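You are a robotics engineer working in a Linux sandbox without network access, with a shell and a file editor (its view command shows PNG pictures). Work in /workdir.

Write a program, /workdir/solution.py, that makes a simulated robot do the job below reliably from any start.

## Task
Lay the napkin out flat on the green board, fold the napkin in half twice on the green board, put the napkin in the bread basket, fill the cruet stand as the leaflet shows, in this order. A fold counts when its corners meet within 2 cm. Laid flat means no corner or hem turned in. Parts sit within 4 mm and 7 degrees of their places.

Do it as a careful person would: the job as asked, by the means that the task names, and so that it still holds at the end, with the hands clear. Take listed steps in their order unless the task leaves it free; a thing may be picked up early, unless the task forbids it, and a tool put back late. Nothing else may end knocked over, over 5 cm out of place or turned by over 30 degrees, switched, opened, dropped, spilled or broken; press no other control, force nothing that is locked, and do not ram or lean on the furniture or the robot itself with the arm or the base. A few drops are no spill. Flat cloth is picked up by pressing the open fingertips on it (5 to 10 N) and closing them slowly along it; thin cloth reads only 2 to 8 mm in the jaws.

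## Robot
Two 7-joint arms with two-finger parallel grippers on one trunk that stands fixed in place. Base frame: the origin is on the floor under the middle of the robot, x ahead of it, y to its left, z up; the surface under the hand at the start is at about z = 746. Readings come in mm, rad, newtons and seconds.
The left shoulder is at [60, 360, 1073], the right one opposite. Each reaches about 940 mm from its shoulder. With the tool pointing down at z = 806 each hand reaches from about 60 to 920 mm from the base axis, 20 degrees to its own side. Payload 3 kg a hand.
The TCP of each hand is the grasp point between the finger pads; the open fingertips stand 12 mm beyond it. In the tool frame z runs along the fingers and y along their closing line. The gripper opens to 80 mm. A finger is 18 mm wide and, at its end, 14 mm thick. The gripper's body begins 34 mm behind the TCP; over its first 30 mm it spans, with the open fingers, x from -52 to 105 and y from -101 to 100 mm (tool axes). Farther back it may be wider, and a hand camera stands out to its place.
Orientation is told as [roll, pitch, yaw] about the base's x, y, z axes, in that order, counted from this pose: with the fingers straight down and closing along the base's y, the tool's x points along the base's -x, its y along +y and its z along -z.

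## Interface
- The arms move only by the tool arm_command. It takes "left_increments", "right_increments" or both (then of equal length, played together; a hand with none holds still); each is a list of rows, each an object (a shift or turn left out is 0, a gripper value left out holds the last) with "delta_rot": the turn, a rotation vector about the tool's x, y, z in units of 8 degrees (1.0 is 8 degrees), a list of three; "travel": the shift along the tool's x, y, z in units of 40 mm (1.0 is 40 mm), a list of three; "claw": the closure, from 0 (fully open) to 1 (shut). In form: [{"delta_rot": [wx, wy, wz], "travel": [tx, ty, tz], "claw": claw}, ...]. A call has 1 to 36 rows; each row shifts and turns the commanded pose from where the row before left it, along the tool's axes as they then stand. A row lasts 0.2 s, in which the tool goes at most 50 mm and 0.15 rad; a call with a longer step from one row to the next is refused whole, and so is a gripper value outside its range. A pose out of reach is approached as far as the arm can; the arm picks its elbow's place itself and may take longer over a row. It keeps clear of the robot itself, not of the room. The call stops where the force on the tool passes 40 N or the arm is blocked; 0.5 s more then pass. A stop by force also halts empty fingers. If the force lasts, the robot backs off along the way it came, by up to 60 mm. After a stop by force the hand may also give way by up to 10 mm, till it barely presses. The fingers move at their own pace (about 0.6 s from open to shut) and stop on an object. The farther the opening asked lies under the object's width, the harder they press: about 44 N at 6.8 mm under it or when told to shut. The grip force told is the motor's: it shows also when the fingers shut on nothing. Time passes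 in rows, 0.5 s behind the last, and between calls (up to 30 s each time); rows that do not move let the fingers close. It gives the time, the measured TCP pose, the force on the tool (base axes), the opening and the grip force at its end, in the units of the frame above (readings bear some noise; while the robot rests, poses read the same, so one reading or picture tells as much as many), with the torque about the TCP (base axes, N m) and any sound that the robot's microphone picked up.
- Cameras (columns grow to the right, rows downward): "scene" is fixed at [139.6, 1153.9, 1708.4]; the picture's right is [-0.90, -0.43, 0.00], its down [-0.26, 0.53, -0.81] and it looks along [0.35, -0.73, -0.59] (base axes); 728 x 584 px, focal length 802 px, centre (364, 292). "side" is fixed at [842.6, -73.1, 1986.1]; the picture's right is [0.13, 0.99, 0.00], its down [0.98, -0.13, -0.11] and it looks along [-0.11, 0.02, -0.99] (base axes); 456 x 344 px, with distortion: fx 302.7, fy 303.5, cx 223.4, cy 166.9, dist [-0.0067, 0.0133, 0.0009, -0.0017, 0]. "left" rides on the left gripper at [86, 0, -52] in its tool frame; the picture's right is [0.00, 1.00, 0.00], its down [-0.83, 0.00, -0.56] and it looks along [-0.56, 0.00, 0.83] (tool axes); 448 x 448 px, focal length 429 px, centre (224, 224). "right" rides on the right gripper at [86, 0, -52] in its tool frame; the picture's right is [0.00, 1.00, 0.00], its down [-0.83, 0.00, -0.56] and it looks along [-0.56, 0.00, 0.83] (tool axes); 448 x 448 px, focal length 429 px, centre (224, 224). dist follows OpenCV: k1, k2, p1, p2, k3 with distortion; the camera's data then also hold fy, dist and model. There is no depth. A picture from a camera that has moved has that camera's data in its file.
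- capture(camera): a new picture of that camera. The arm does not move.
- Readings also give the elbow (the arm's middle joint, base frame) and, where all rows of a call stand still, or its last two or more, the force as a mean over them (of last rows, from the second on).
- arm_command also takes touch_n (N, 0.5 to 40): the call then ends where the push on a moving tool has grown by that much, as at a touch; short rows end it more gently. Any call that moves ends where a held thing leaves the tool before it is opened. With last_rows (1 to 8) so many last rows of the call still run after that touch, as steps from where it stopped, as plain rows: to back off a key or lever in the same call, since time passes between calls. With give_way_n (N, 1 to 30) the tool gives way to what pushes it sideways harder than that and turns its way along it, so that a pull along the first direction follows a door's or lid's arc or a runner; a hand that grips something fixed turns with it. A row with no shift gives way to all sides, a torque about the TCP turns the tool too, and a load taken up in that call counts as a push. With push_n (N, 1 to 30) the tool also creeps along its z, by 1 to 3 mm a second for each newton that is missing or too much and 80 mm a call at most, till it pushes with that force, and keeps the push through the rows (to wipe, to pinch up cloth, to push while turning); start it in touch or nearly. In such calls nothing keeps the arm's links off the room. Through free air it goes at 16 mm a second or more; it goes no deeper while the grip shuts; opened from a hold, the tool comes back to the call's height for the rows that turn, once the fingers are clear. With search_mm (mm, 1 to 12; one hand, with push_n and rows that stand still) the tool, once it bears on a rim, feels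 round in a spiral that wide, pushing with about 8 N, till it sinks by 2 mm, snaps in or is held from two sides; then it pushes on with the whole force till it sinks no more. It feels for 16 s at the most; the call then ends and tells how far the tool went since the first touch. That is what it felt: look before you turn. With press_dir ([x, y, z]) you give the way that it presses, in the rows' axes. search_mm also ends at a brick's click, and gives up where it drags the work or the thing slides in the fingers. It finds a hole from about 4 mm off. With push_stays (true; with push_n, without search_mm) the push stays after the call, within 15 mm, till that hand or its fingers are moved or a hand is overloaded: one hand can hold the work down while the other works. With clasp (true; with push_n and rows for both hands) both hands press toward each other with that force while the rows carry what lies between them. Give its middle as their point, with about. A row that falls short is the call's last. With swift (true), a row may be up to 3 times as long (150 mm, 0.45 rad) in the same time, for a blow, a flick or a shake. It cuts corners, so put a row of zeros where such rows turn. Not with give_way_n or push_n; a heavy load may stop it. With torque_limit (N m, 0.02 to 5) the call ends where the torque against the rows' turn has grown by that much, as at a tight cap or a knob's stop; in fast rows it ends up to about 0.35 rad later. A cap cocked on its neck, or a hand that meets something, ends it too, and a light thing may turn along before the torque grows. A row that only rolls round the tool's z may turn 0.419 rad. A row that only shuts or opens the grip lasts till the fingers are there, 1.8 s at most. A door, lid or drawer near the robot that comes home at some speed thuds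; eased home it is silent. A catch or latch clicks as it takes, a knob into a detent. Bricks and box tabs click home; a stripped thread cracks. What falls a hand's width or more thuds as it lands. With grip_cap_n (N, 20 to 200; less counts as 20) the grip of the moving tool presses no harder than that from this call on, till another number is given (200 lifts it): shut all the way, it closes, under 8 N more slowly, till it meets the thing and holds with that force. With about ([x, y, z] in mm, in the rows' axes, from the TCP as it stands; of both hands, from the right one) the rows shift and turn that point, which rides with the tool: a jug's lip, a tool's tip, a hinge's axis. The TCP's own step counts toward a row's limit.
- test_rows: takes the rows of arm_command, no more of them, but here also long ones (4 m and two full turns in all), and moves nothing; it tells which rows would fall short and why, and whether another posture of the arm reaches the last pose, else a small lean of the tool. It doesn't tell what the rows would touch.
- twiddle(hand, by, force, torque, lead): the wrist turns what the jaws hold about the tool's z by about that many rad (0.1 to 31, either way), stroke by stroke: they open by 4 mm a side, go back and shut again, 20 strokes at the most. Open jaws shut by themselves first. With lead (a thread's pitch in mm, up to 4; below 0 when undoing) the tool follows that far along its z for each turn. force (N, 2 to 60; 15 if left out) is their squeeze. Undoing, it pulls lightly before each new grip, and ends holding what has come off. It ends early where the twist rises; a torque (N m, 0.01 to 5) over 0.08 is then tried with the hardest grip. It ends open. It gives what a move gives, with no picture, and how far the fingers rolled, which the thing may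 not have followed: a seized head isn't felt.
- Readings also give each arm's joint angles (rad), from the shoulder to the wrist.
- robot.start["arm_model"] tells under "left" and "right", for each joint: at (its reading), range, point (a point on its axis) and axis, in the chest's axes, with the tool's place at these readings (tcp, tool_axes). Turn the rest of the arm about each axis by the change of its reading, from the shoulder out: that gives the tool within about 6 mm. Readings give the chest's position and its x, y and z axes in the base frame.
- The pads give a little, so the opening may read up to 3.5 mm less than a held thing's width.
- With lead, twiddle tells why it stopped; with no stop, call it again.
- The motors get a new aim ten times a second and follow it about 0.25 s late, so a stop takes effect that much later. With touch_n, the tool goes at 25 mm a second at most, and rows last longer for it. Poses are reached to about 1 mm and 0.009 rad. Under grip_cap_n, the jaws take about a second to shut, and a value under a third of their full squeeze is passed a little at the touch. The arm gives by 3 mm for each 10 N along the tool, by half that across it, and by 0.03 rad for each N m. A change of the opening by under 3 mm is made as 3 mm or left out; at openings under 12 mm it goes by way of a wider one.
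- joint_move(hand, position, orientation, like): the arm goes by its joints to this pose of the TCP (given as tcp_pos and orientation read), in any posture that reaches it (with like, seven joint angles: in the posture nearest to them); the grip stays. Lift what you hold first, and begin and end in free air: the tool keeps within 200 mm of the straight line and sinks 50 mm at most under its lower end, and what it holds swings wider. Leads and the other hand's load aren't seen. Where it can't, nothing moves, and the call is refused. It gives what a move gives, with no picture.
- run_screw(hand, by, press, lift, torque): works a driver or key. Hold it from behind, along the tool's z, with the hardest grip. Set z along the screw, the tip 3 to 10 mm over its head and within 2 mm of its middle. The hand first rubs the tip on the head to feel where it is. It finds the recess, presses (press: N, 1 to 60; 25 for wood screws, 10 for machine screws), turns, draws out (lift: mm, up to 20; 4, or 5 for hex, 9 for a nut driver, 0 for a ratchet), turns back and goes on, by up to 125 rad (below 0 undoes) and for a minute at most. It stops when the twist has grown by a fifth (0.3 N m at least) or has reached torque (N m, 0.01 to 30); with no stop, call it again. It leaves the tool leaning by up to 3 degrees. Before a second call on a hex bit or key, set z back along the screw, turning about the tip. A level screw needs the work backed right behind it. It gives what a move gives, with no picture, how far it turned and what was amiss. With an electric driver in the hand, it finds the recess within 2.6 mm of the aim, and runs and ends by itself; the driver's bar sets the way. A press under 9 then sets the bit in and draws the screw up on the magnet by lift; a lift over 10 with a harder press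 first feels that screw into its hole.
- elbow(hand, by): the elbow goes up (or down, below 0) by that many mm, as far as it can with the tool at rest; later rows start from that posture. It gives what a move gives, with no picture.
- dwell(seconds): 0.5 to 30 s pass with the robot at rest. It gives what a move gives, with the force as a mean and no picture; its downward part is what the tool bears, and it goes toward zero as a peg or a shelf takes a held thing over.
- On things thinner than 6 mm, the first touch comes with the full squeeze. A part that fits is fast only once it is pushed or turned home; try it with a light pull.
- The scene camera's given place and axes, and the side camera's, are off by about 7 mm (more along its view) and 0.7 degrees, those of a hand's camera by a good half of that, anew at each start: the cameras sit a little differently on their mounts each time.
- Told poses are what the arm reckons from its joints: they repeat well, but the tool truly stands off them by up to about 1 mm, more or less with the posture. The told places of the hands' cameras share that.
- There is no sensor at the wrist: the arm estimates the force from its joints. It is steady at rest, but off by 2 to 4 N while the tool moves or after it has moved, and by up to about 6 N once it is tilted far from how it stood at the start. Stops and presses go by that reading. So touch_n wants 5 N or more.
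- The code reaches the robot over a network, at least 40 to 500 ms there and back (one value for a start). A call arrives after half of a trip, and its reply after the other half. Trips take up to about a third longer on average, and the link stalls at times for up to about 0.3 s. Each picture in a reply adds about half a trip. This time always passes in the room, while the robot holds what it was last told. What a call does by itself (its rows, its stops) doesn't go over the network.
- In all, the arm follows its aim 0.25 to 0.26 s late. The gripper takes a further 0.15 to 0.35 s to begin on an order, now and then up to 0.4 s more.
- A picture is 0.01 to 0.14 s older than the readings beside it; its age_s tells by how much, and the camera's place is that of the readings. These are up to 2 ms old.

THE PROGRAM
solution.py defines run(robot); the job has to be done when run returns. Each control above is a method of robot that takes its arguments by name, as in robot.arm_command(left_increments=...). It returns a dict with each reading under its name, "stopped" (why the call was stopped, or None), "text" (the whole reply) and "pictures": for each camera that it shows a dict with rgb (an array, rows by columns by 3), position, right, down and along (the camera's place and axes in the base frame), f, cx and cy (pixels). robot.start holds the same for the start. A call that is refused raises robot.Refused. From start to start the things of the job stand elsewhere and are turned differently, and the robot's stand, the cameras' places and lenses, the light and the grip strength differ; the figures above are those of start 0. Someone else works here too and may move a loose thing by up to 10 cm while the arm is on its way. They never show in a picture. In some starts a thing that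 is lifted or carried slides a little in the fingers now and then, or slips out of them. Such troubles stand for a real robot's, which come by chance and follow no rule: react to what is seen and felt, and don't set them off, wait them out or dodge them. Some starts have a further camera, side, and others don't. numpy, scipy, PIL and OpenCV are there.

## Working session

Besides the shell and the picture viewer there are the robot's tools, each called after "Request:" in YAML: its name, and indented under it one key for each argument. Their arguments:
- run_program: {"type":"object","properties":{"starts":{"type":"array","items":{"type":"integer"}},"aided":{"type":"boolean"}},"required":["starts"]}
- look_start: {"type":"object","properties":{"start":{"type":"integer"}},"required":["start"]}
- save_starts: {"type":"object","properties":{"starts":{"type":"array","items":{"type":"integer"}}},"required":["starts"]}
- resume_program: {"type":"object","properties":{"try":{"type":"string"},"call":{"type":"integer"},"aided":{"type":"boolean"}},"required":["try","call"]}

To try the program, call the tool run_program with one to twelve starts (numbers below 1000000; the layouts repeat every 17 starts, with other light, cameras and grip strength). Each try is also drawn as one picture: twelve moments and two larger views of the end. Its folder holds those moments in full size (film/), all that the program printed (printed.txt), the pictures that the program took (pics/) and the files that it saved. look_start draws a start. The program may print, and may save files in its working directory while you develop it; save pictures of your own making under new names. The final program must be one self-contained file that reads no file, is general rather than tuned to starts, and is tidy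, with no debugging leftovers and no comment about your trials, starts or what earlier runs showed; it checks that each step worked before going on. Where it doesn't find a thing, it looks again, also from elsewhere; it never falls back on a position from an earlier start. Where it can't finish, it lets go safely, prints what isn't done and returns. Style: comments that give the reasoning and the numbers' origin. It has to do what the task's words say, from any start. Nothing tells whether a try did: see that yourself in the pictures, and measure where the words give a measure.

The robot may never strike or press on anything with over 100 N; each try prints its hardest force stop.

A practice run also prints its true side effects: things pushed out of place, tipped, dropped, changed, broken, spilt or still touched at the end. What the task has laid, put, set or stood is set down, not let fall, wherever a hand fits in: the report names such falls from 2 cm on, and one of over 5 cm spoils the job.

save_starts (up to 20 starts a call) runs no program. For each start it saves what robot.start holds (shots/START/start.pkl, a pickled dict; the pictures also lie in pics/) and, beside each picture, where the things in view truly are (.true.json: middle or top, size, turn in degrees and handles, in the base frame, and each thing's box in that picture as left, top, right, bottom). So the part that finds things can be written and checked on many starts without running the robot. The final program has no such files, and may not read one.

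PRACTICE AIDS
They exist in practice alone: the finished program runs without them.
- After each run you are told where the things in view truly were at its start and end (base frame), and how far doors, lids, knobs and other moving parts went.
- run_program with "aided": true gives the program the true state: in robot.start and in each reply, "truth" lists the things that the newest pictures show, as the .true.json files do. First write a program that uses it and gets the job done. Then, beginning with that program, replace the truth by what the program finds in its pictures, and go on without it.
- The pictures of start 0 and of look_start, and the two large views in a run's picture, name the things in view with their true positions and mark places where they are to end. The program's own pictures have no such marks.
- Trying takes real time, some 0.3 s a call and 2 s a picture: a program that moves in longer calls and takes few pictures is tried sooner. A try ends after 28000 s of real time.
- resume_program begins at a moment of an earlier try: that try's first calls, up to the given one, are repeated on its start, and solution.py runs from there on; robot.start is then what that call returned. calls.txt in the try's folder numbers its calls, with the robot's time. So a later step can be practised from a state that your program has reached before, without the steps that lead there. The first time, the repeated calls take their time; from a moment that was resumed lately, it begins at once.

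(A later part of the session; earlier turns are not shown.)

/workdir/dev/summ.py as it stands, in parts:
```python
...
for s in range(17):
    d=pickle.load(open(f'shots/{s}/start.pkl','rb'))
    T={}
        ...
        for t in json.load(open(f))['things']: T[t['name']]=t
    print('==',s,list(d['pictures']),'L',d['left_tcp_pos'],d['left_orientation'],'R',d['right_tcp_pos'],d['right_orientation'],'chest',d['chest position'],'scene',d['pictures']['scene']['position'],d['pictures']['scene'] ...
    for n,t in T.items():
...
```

View /workdir/view/scenes0.png

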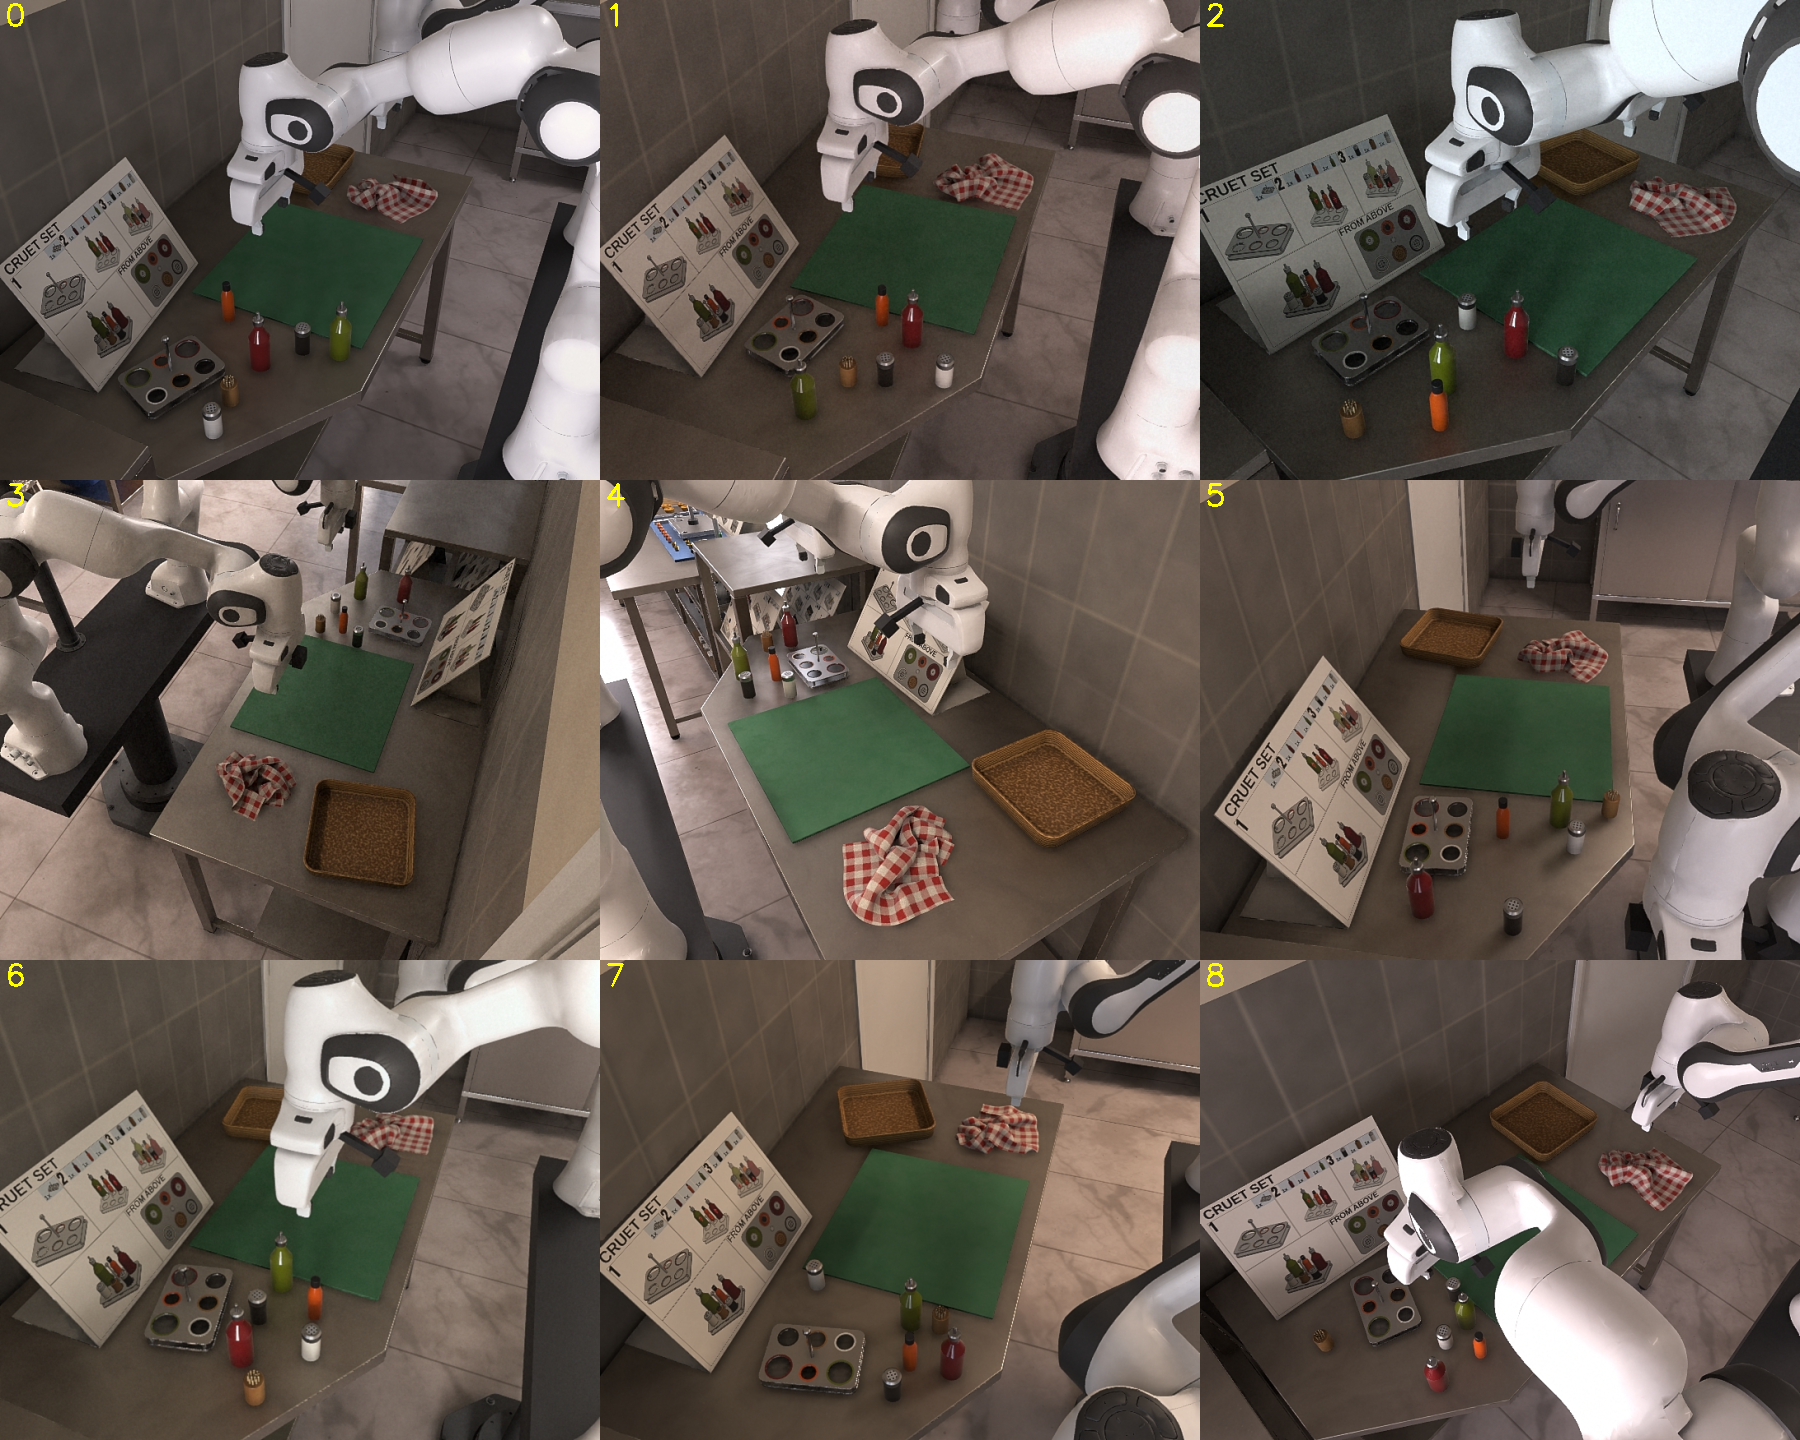

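View /workdir/view/scenes1.png

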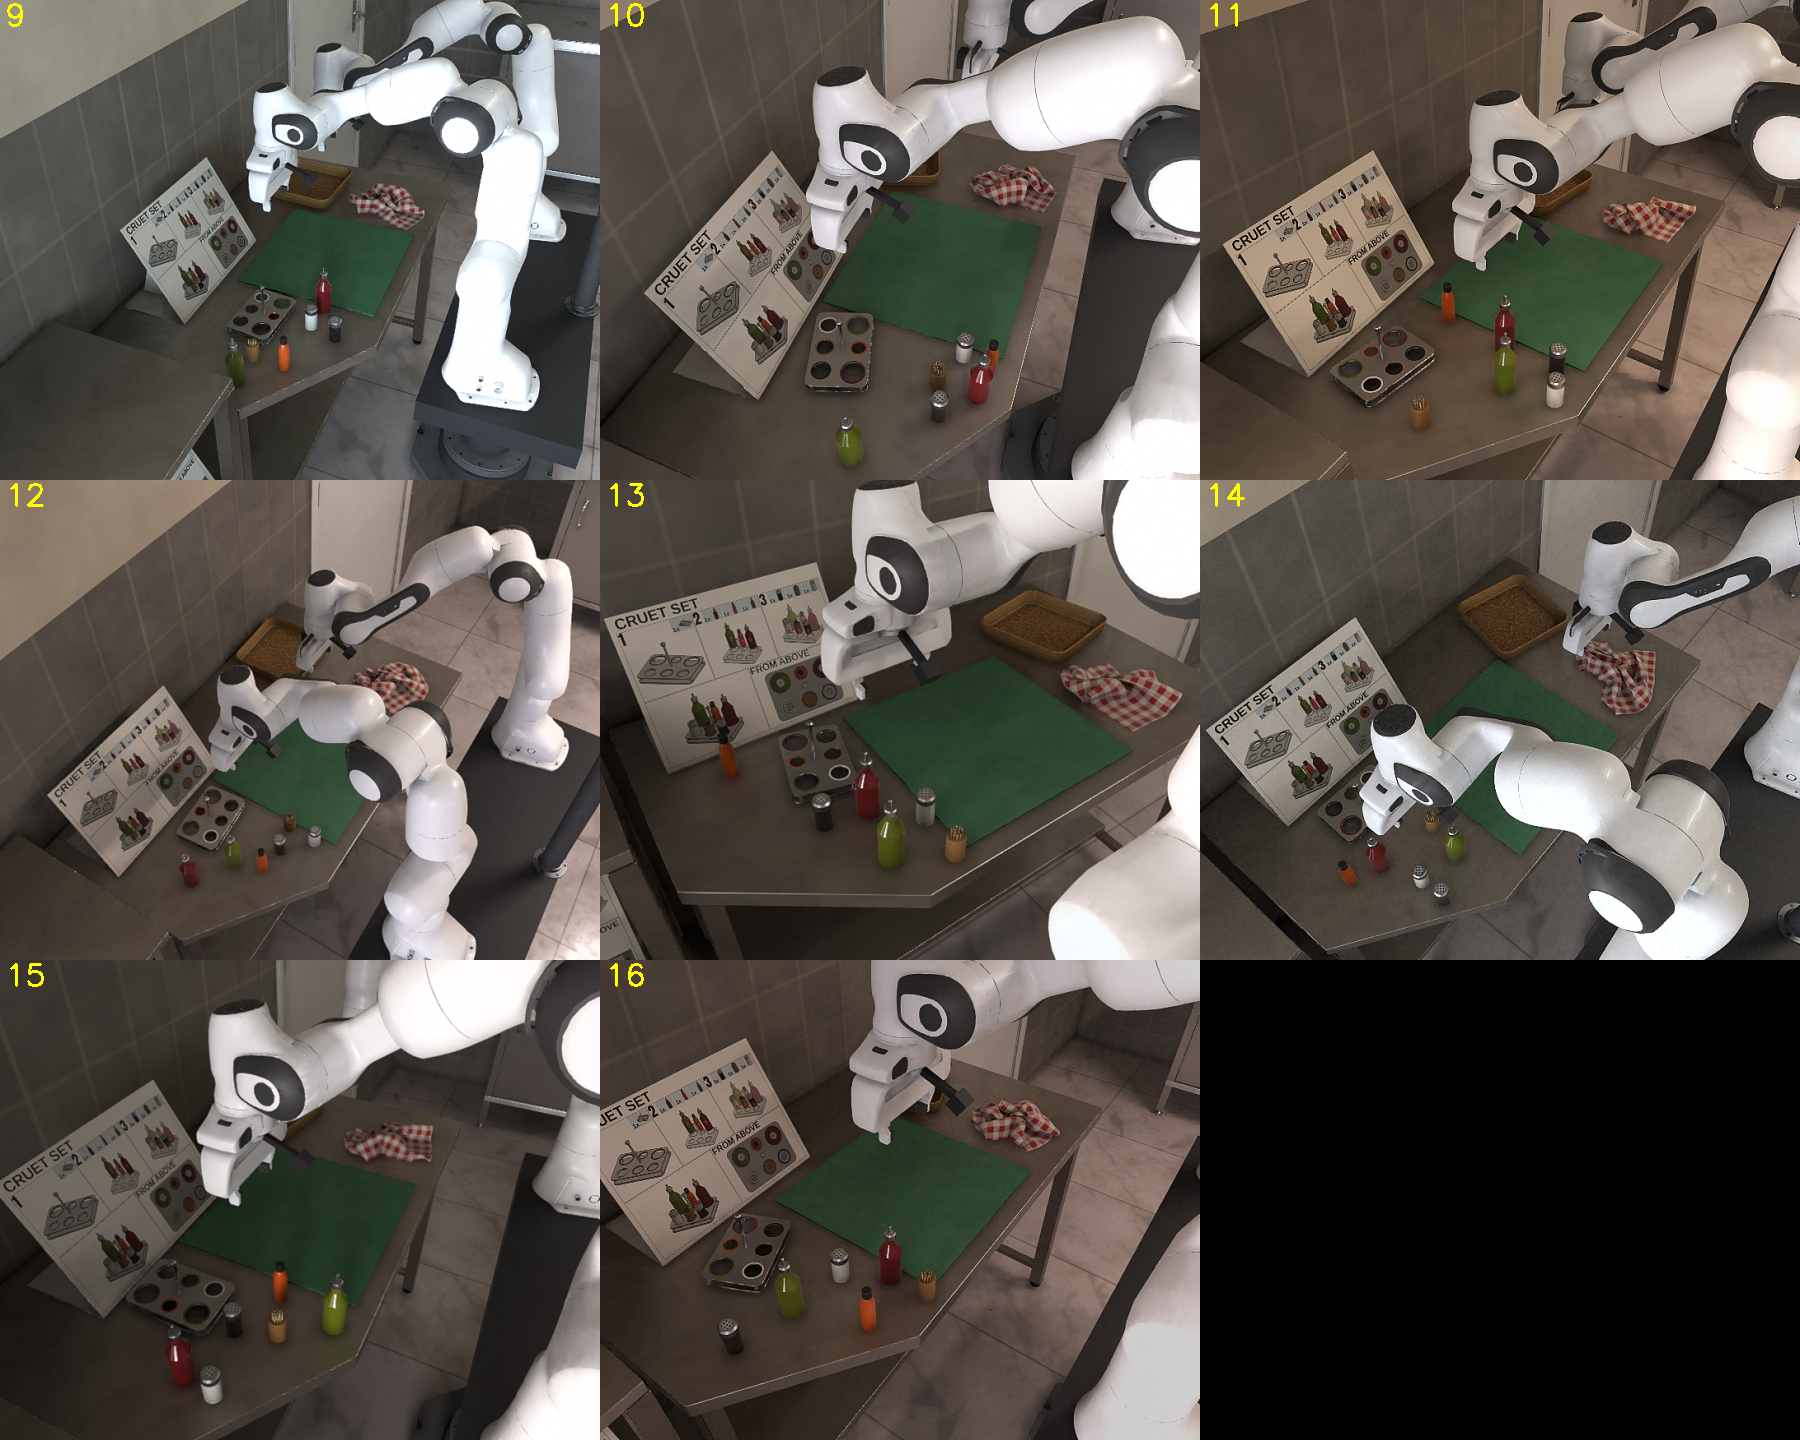

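```bash
cd /workdir; cat > dev/mont2.py <<'E'
import pickle,numpy as np,cv2
for cam in ['right','left','side']:
    ims=[]
    for s in range(17):
        d=pickle.load(open(f'shots/{s}/start.pkl','rb'))
        p=d['pictures'][cam]
        print(cam,s,p['rgb'].shape,p['position'],p['f'],p['cx'],p['cy'],p.get('dist'))
        im=cv2.resize(p['rgb'],(330,330) if cam!='side' else (400,302),interpolation=cv2.INTER_AREA)[...,::-1].copy()
        cv2.putText(im,str(s),(5,25),0,1,(0,255,255),2)
        ims.append(im)
    while len(ims)<20: ims.append(ims[0]*0)
    cv2.imwrite(f'view/{cam}.png',np.vstack([np.hstack(ims[r*5:r*5+5]) for r in range(4)]))
E
python3 dev/mont2.py | awk 'NR%4==1'
```

```text
right 0 (448, 448, 3) [ 454.9 -134.4 1130.2] 428.9 224.0 224.0 None
right 4 (448, 448, 3) [ 551.2 -266.9 1114. ] 428.9 224.0 224.0 None
right 8 (448, 448, 3) [ 474.  -341.5 1110.7] 428.9 224.0 224.0 None
right 12 (448, 448, 3) [ 527.2 -122.1 1041.9] 428.9 224.0 224.0 None
right 16 (448, 448, 3) [ 549.5 -185.8 1089.9] 428.9 224.0 224.0 None
left 3 (448, 448, 3) [ 469.6  365.7 1118.3] 428.9 224.0 224.0 None
left 7 (448, 448, 3) [ 268.6  658.5 1084.5] 428.9 224.0 224.0 None
left 11 (448, 448, 3) [ 462.5  313.2 1070.2] 428.9 224.0 224.0 None
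left 15 (448, 448, 3) [ 494.1  235.5 1058.7] 428.9 224.0 224.0 None
side 2 (344, 456, 3) [ 950.3 -187.7 1971. ] 323.2 223.4 166.9 [-0.0067  0.0133  0.0009 -0.0017  0.    ]
side 6 (344, 456, 3) [ 946.4  134.8 1939.6] 356.3 223.4 166.9 [-0.0067  0.0133  0.0009 -0.0017  0.    ]
side 10 (344, 456, 3) [ -71.1  135.8 2283.2] 468.2 223.4 166.9 [-0.0067  0.0133  0.0009 -0.0017  0.    ]
side 14 (344, 456, 3) [ 7.4430e+02 -6.0000e-01  2.0043e+03] 300.4 223.4 166.9 [-0.0067  0.0133  0.0009 -0.0017  0.    ]
```

View /workdir/view/right.png

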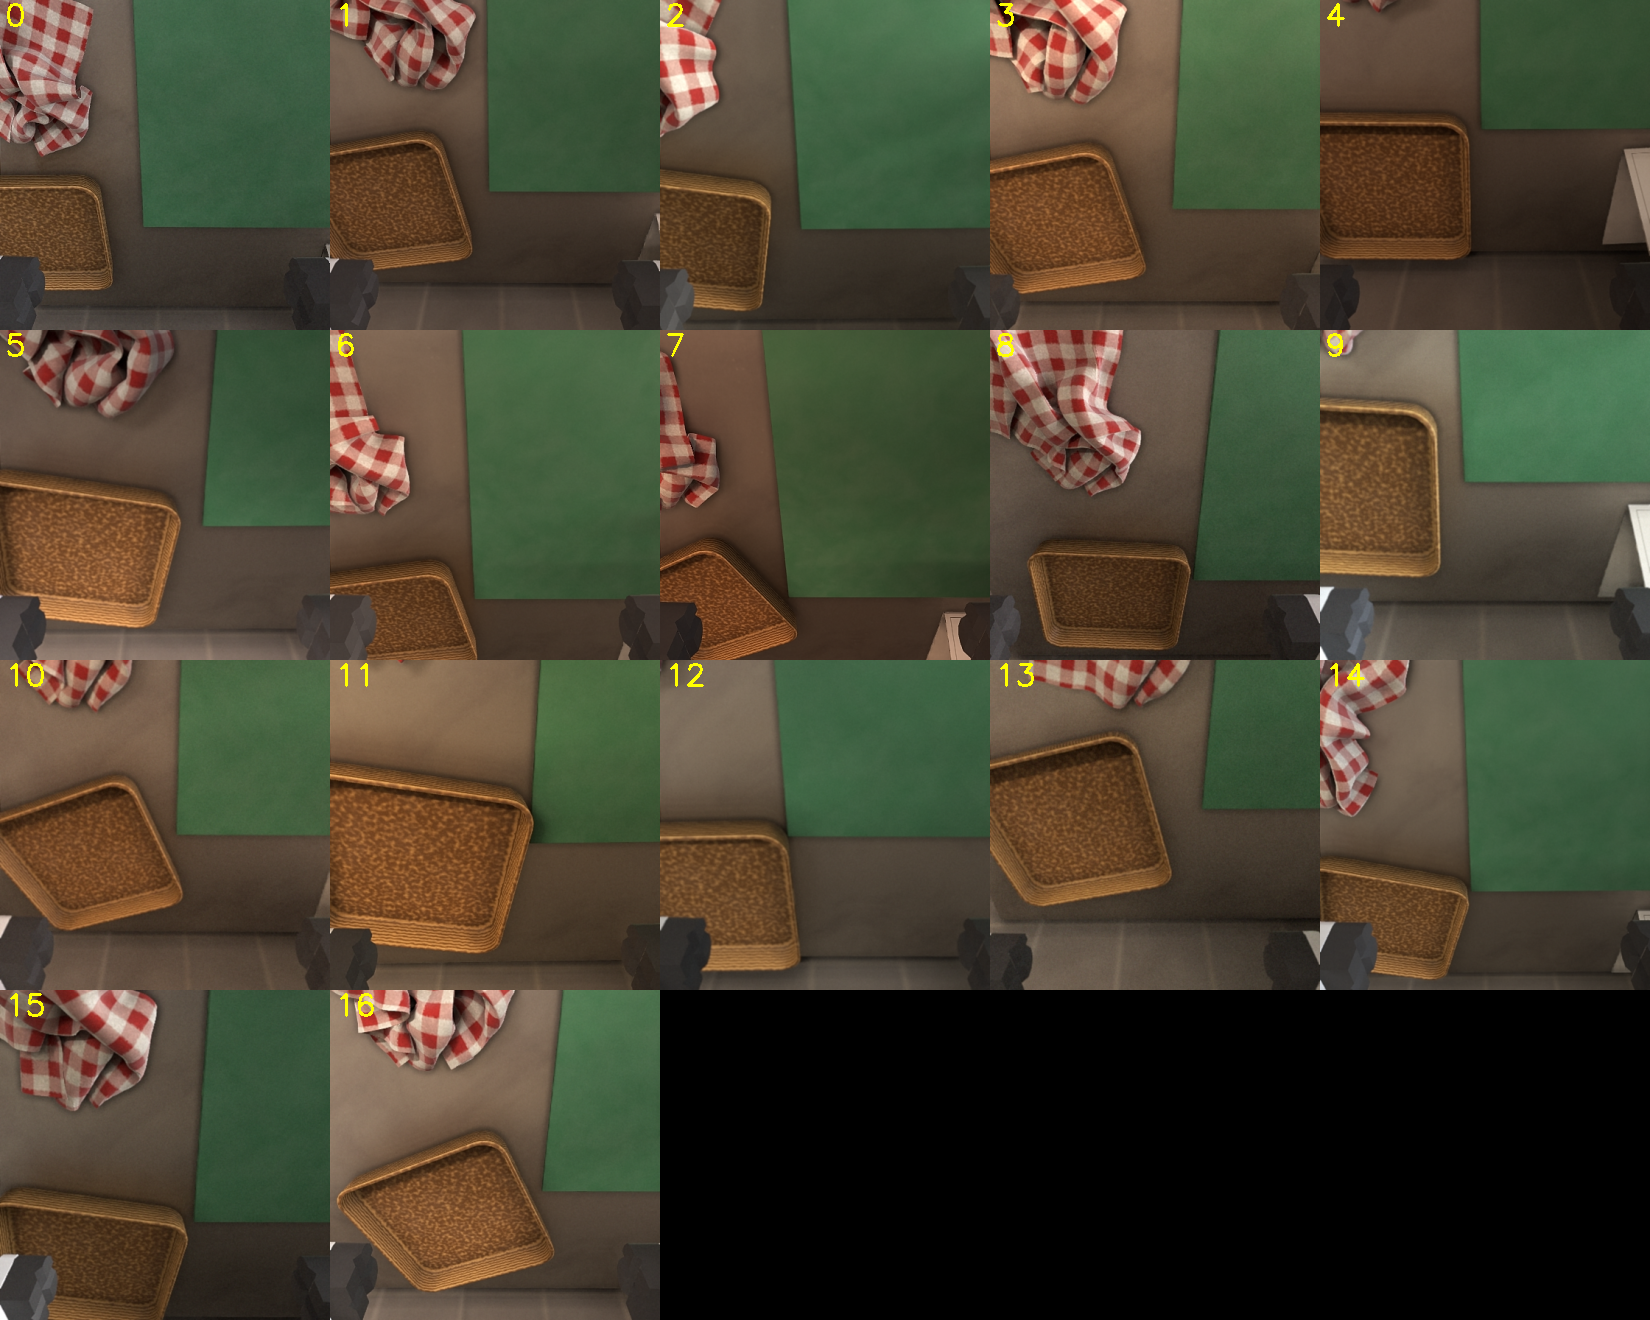

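View /workdir/view/side.png

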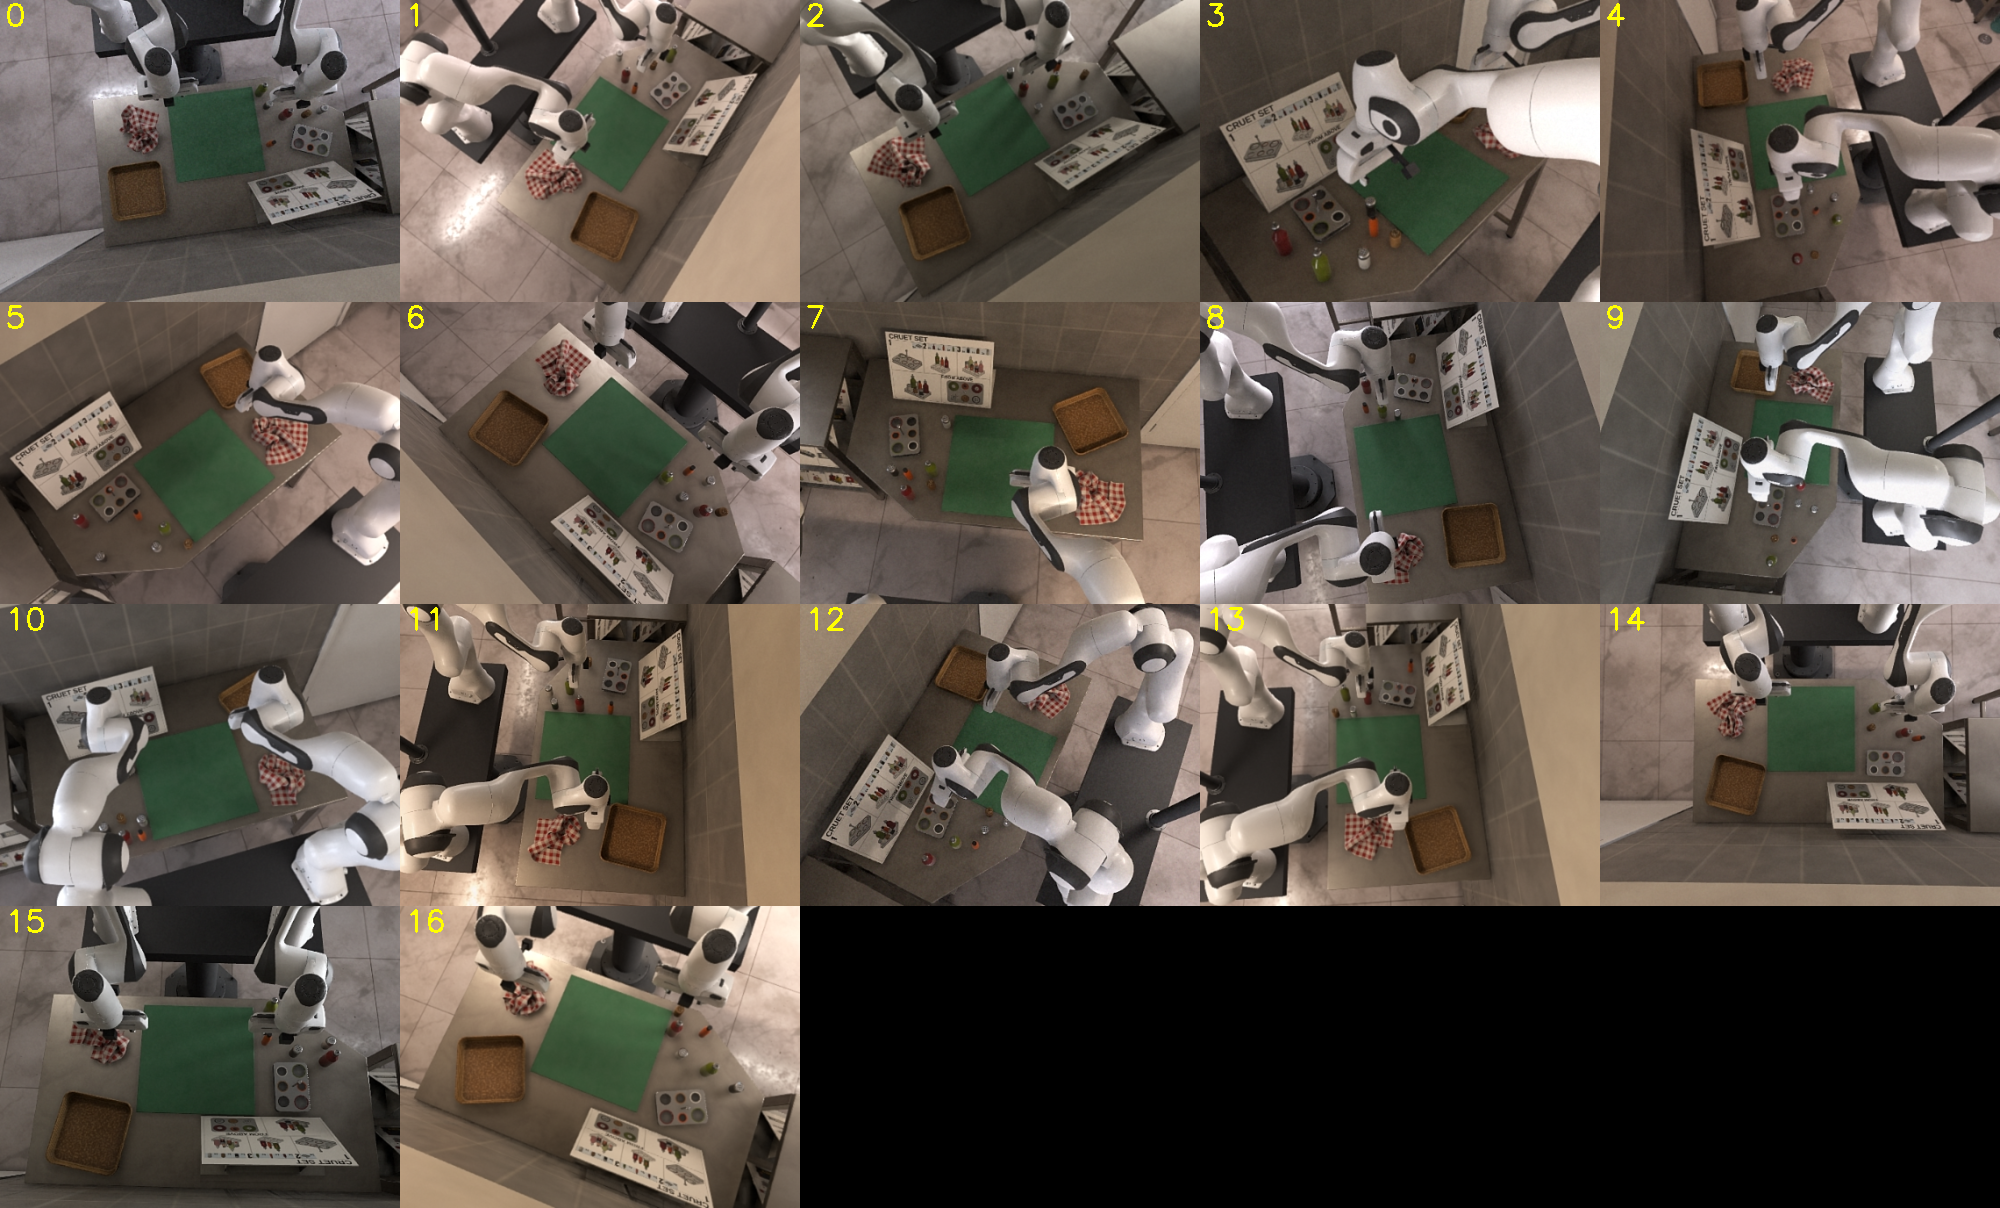

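```bash
cd /workdir; cat > dev/lib0.py <<'E'
import math, time, pickle
import numpy as np, cv2
from scipy.spatial.transform import Rotation as Rot
R0 = np.diag([-1.0, 1.0, -1.0])
def tool(yaw=0., pitch=0., roll=0.):
    return Rot.from_euler('xyz', [roll, pitch, yaw], degrees=True).as_matrix() @ R0
class Bot:
    def __init__(s, robot):
        s.r = robot; s.last = robot.start; s.n=0
    def pose(s, h):
        return np.array(s.last[h+'_tcp_pos'], float), Rot.from_euler('xyz', s.last[h+'_orientation']).as_matrix() @ R0
    def rows(s, p, R, pts):
        out=[]
        for q,Q,c in pts:
            row={'travel':(R.T@(q-p)/40).tolist(),'delta_rot':(Rot.from_matrix(R.T@Q).as_rotvec()/math.radians(8)).tolist()}
            if c is not None: row['claw']=c
            out.append(row); p,R=q,Q
        return out
    def go(s, step=40., turn=.14, n=None, **kw):
        tg={h:kw.pop(h) for h in('left','right') if h in kw}
        N=1
        for h,(q,Q,*c) in tg.items():
            p,R=s.pose(h)
            N=max(N,math.ceil(np.linalg.norm(np.array(q)-p)/step),math.ceil(Rot.from_matrix(R.T@Q).magnitude()/turn))
        if n: N=max(N,n)
        a={}
        for h,(q,Q,*c) in tg.items():
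            p,R=s.pose(h); w=Rot.from_matrix(R.T@Q).as_rotvec()
            a[h+'_increments']=s.rows(p,R,[(p+(np.array(q)-p)*k/N,R@Rot.from_rotvec(w*k/N).as_matrix(),c[0] if c else None) for k in range(1,N+1)])
        for i in range(0,N,36):
            t=time.time()
            s.last=s.r.arm_command(**{k:v[i:i+36] for k,v in a.items()},**kw)
            print('go',{h:(np.round(tg[h][0]).tolist(),s.last[h+'_tcp_pos'],s.last[h+'_ft_force'],s.last[h+'_grip_width']) for h in tg},s.last['stopped'],'t',s.last['time'],'real %.1f'%(time.time()-t),list(s.last.get('pictures',{})))
        return s.last
    def cap(s,cam,name=None):
        t=time.time()
        r=s.r.capture(camera=cam)
        print('cap',cam,name,'real %.1f'%(time.time()-t))
        pickle.dump(r,open(f'cap_{name or s.n}.pkl','wb')); s.n+=1
        return r
def cam_at(pos,yaw,pitch):
    Q=tool(yaw,pitch)
    return np.array(pos,float)-Q@np.array([86,0,-52.]),Q
E
cat dev/lib0.py > solution.py; cat >> solution.py <<'E'
def run(robot):
    b=Bot(robot)
    r=b.go(right=cam_at([580,-310,1100],0,34), left=cam_at([650,375,1080],0,-20))
    print(r['text']); print([k for k in r])
    r=b.cap('right','nap'); print(r['text']); print(r.get('truth'))
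    b.cap('left','leaf')
    b.go(left=cam_at([600,400,1200],0,34),right=cam_at([645,40,1250],0,34))
    b.cap('left','parts'); b.cap('right','board')
    b.go(left=cam_at([700,482,1000],0,24),right=cam_at([580,-310,1000],0,34))
    b.cap('left','stand'); b.cap('right','nap2')
    b.go(left=cam_at([430,400,1000],0,0))
    b.cap('left','parts2')
    b.cap('scene','scene')
E
```

```text
(no output)
```

Request:
run_program:
  starts: [0]
  aided: true

```text
start 0: the program ran to its end; ended at 14 s after 12 calls; force stops 0; side effects: none; picture: runs/002_start0/film.png
truly, at the start (base frame, mm): napkin middle [586.0, -309.0, 758.0], its own corners [[638.0, -295.0, 740.0], [674.0, -344.0, 762.0], [602.0, -392.0, 778.0], [512.0, -215.0, 741.0]], 29% lying open; green board top [645.0, 40.0, 746.0], turned 90.0 degrees; bread basket top [860.0, -352.0, 745.0], turned -89.0 degrees; cruet stand middle [739.0, 482.0, 796.0], turned -112.0 degrees; oil cruet middle [476.0, 279.0, 810.0], turned -132.0 degrees; chilli oil bottle middle [731.0, 284.0, 789.0], turned -150.0 degrees; vinegar cruet middle [606.0, 373.0, 810.0], turned -104.0 degrees; salt shaker middle [603.0, 552.0, 773.0], turned 129.0 degrees; toothpick holder middle [612.0, 479.0, 771.0], turned -154.0 degrees; pepper shaker middle [548.0, 302.0, 773.0], turned 99.0 degrees; cruet stand leaflet middle [965.0, 375.0, 873.0], turned -84.0 degrees
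truly, at the end (base frame, mm): napkin middle [586.0, -309.0, 758.0], its own corners [[638.0, -295.0, 740.0], [674.0, -344.0, 762.0], [602.0, -392.0, 778.0], [512.0, -215.0, 741.0]], 29% lying open; green board top [645.0, 40.0, 746.0], turned 90.0 degrees; bread basket top [860.0, -352.0, 745.0], turned -89.0 degrees; cruet stand middle [739.0, 482.0, 796.0], turned -112.0 degrees; oil cruet middle [476.0, 279.0, 810.0], turned -132.0 degrees; chilli oil bottle middle [731.0, 284.0, 789.0], turned -150.0 degrees; vinegar cruet middle [606.0, 373.0, 810.0], turned -104.0 degrees; salt shaker middle [603.0, 552.0, 773.0], turned 129.0 degrees; toothpick holder middle [612.0, 479.0, 771.0], turned -154.0 degrees; pepper shaker middle [548.0, 302.0, 773.0], turned 99.0 degrees; bread basket middle [860.0, -352.0, 760.0], turned -89.0 degrees
es']
cap right nap real 0.8
taken
[{'name': 'napkin', 'centre': [586.0, -309.0, 758.0], 'corners': [[460.0, -348.0, 775.0], [648.0, -384.0, 748.0], [685.0, -262.0, 750.0], [512.0, -215.0, 741.0]], 'top_z': 805.0, 'own_corners': [[638.0, -295.0, 740.0], [674.0, -344.0, 762.0], [602.0, -392.0, 778.0], [512.0, -215.0, 741.0]], 'lies_open': 0.29}, {'name': 'green board', 'top': [645.0, 40.0, 746.0], 'size': [420.0, 410.0], 'yaw': 90.0}, {'name': 'bread basket', 'top': [860.0, -352.0, 745.0], 'size': [227.0, 227.0], 'yaw': -89.0}, {'name': 'cruet stand', 'centre': [739.0, 482.0, 796.0], 'size': [176.0, 120.0, 113.0], 'yaw': -112.0, 'tilt': 0, 'foot_top_z': [740.0, 853.0]}, {'name': 'oil cruet', 'centre': [476.0, 279.0, 810.0], 'size': [42.0, 42.0, 140.0], 'yaw': -132.0, 'tilt': 0, 'foot_top_z': [740.0, 880.0]}, {'name': 'chilli oil bottle', 'centre': [731.0, 284.0, 789.0], 'size': [26.0, 26.0, 98.0], 'yaw': -150.0, 'tilt': 0, 'foot_top_z':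 [740.0, 838.0]}, {'name': 'vinegar cruet', 'centre': [606.0, 373.0, 810.0], 'size': [42.0, 42.0, 140.0], 'yaw': -104.0, 'tilt': 0, 'foot_top_z': [740.0, 880.0]}, {'name': 'salt shaker', 'centre': [603.0, 552.0, 773.0], 'size': [33.0, 33.0, 66.0], 'yaw': 129.0, 'tilt': 0, 'foot_top_z': [740.0, 806.0]}, {'name': 'toothpick holder', 'centre': [612.0, 479.0, 771.0], 'size': [32.0, 32.0, 62.0], 'yaw': -154.0, 'tilt': 0, 'foot_top_z': [740.0, 802.0]}, {'name': 'pepper shaker', 'centre': [548.0, 302.0, 773.0], 'size': [33.0, 33.0, 66.0], 'yaw': 99.0, 'tilt': 0, 'foot_top_z': [740.0, 806.0]}, {'name': 'cruet stand leaflet', 'centre': [965.0, 375.0, 873.0], 'size': [420.0, 193.0, 265.0], 'yaw': -84.0, 'tilt': 0, 'foot_top_z': [740.0, 1005.0]}, {'name': 'bread basket', 'centre': [860.0, -352.0, 760.0], 'size': [245.0, 245.0, 40.0], 'yaw': -89.0, 'tilt': 0, 'foot_top_z': [740.0, 780.0]}]
cap left leaf real 0.6
go {'left': ([642.0, 400.0, 1109.0], [684.7, 389.5, 1089.7], [0.3, 1.2, -0.6], 80.1), 'right': ([687.0, 40.0, 1159.0], [657.4, -114.2, 1092.8], [0.3, 0.5, -1.1], 80.1)} None t 5.7 real 1.5 []
cap left parts real 0.8
cap right board real 0.6
go {'left': ([757.0, 482.0, 918.0], [757.5, 481.5, 917.9], [-0.2, 2.2, 1.7], 80.1), 'right': ([622.0, -310.0, 909.0], [621.2, -310.7, 907.9], [-0.7, 0.9, -0.1], 80.1)} None t 10.1 real 2.0 []
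cap left stand real 0.6
cap right nap2 real 0.6
go {'left': ([516.0, 400.0, 948.0], [516.1, 400.1, 947.6], [0.1, 1.1, 1.7], 80.1)} None t 13.3 real 1.4 []
cap left parts2 real 0.9
cap scene scene real 0.9
```

```bash
cd /workdir; ls -R runs/002_start0; cut -c1-400 runs/002_start0/printed.txt | head -40; cat runs/002_start0/calls.txt | cut -c1-200
```

```text
runs/002_start0:
calls.txt
cap_board.pkl
cap_leaf.pkl
cap_nap.pkl
cap_nap2.pkl
cap_parts.pkl
cap_parts2.pkl
cap_scene.pkl
cap_stand.pkl
film
film.png
pics
printed.txt
solution.py

runs/002_start0/film:
00_0s.png
01_0s.png
02_6s.png
03_6s.png
04_6s.png
05_11s.png
06_11s.png
07_14s.png
08_14s.png
09_14s.png
10_14s.png
11_14s.png

runs/002_start0/pics:
000_left.json
000_left.png
000_right.json
000_right.png
000_scene.json
000_scene.png
000_side.json
000_side.png
002_right.json
002_right.png
003_left.json
003_left.png
006_left.json
006_left.png
007_right.json
007_right.png
009_left.json
009_left.png
010_right.json
010_right.png
013_left.json
013_left.png
014_scene.json
014_scene.png
go {'left': ([749.0, 375.0, 1061.0], [748.4, 375.4, 1060.0], [-0.8, 0.2, 1.7], 80.1), 'right': ([622.0, -310.0, 1009.0], [622.9, -309.5, 1009.8], [-0.1, 0.3, -0.2], 80.1)} None t 2.6 real 1.4 []
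time: 2.6
left_tcp_pos: [748.4, 375.4, 1060.0]
left_orientation: [0.0, -0.349, -0.003]
left_ft_force: [-0.8, 0.2, 1.7]
left_torque: [0.06, -0.03, -0.03]
left_grip_width: 80.1
left_grasp_force: 0.0
left_joint angles: [0.014, 0.272, -0.04, 1.848, 0.03, 0.672, -0.045]
left_elbow: [225.0, 361.0, 1355.1]
right_tcp_pos: [622.9, -309.5, 1009.8]
right_orientation: [0.002, 0.594, 0.002]
right_ft_force: [-0.1, 0.3, -0.2]
right_torque: [-0.09, -0.1, -0.11]
right_grip_width: 80.1
right_grasp_force: 0.0
right_joint angles: [0.101, 0.496, -0.037, 1.494, 0.054, 1.744, 0.056]
right_elbow: [281.9, -340.1, 1311.9]
left joints allow a turn about the tool's z of: [4.189, -2.269]
right joints allow a turn about the tool's z of: [2.094, -4.363]
chest position: [0.1, -0.0, 1073.1]
chest axes: [[1.0, 0.0, -0.0001], [0.0, 1.0, 0.0], [0.0001, 0.0, 1.0]]
['stopped', 'text', 'time', 'left_tcp_pos', 'left_orientation', 'left_ft_force', 'left_torque', 'left_grip_width', 'left_grasp_force', 'left_joint angles', 'left_elbow', 'right_tcp_pos', 'right_orientation', 'right_ft_force', 'right_torque', 'right_grip_width', 'right_grasp_force', 'right_joint angles', 'right_elbow', "left joints allow a turn about the tool's z of", "right joints allow a turn abo
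cap right nap real 0.8
taken
[{'name': 'napkin', 'centre': [586.0, -309.0, 758.0], 'corners': [[460.0, -348.0, 775.0], [648.0, -384.0, 748.0], [685.0, -262.0, 750.0], [512.0, -215.0, 741.0]], 'top_z': 805.0, 'own_corners': [[638.0, -295.0, 740.0], [674.0, -344.0, 762.0], [602.0, -392.0, 778.0], [512.0, -215.0, 741.0]], 'lies_open': 0.29}, {'name': 'green board', 'top': [645.0, 40.0, 746.0], 'size': [420.0, 410.0], 'yaw': 90.0
cap left leaf real 0.6
go {'left': ([642.0, 400.0, 1109.0], [684.7, 389.5, 1089.7], [0.3, 1.2, -0.6], 80.1), 'right': ([687.0, 40.0, 1159.0], [657.4, -114.2, 1092.8], [0.3, 0.5, -1.1], 80.1)} None t 5.7 real 1.5 []
cap left parts real 0.8
cap right board real 0.6
go {'left': ([757.0, 482.0, 918.0], [757.5, 481.5, 917.9], [-0.2, 2.2, 1.7], 80.1), 'right': ([622.0, -310.0, 909.0], [621.2, -310.7, 907.9], [-0.7, 0.9, -0.1], 80.1)} None t 10.1 real 2.0 []
cap left stand real 0.6
cap right nap2 real 0.6
go {'left': ([516.0, 400.0, 948.0], [516.1, 400.1, 947.6], [0.1, 1.1, 1.7], 80.1)} None t 13.3 real 1.4 []
cap left parts2 real 0.9
cap scene scene real 0.9
1 2.6 s arm_command
2 2.9 s capture
3 3.2 s capture
4 5.7 s arm_command
5 5.9 s capture
6 6.3 s capture
7 10.1 s arm_command
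8 10.3 s capture
9 10.7 s capture
10 13.3 s arm_command
11 13.6 s capture
12 14.0 s capture
```

```bash
cd /workdir; cat > dev/tile.py <<'E'
import sys,cv2,numpy as np
def tile(ims,cols,size=None,labels=None):
    out=[]
    for i,im in enumerate(ims):
        if size: 
            k=size/max(im.shape[:2]); im=cv2.resize(im,None,fx=k,fy=k,interpolation=cv2.INTER_CUBIC if k>1 else cv2.INTER_AREA)
        if im.ndim==2: im=cv2.cvtColor(im,cv2.COLOR_GRAY2BGR)
        im=im.copy()
        if labels: cv2.putText(im,str(labels[i]),(4,16),0,.5,(0,255,255),1,cv2.LINE_AA)
        out.append(im)
    H=max(i.shape[0] for i in out); W=max(i.shape[1] for i in out)
    cols=min(cols,len(out)); rows=-(-len(out)//cols)
    M=np.zeros((rows*H,cols*W,3),np.uint8)
    for i,im in enumerate(out): M[i//cols*H:i//cols*H+im.shape[0],i%cols*W:i%cols*W+im.shape[1]]=im
    return M
if __name__=='__main__':
    out,cols,size,*fs=sys.argv[1:]
    cv2.imwrite(out,tile([cv2.imread(f) for f in fs],int(cols),int(size),['/'.join(f.split('/')[-3:]).replace('pics/','').replace('runs/','') for f in fs]))
E
cd runs/002_start0/pics; python3 ../../../dev/tile.py /workdir/view/a.png 3 660 002_right.png 010_right.png 003_left.png 006_left.png 009_left.png 013_left.png
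```

```text
(no output)
```

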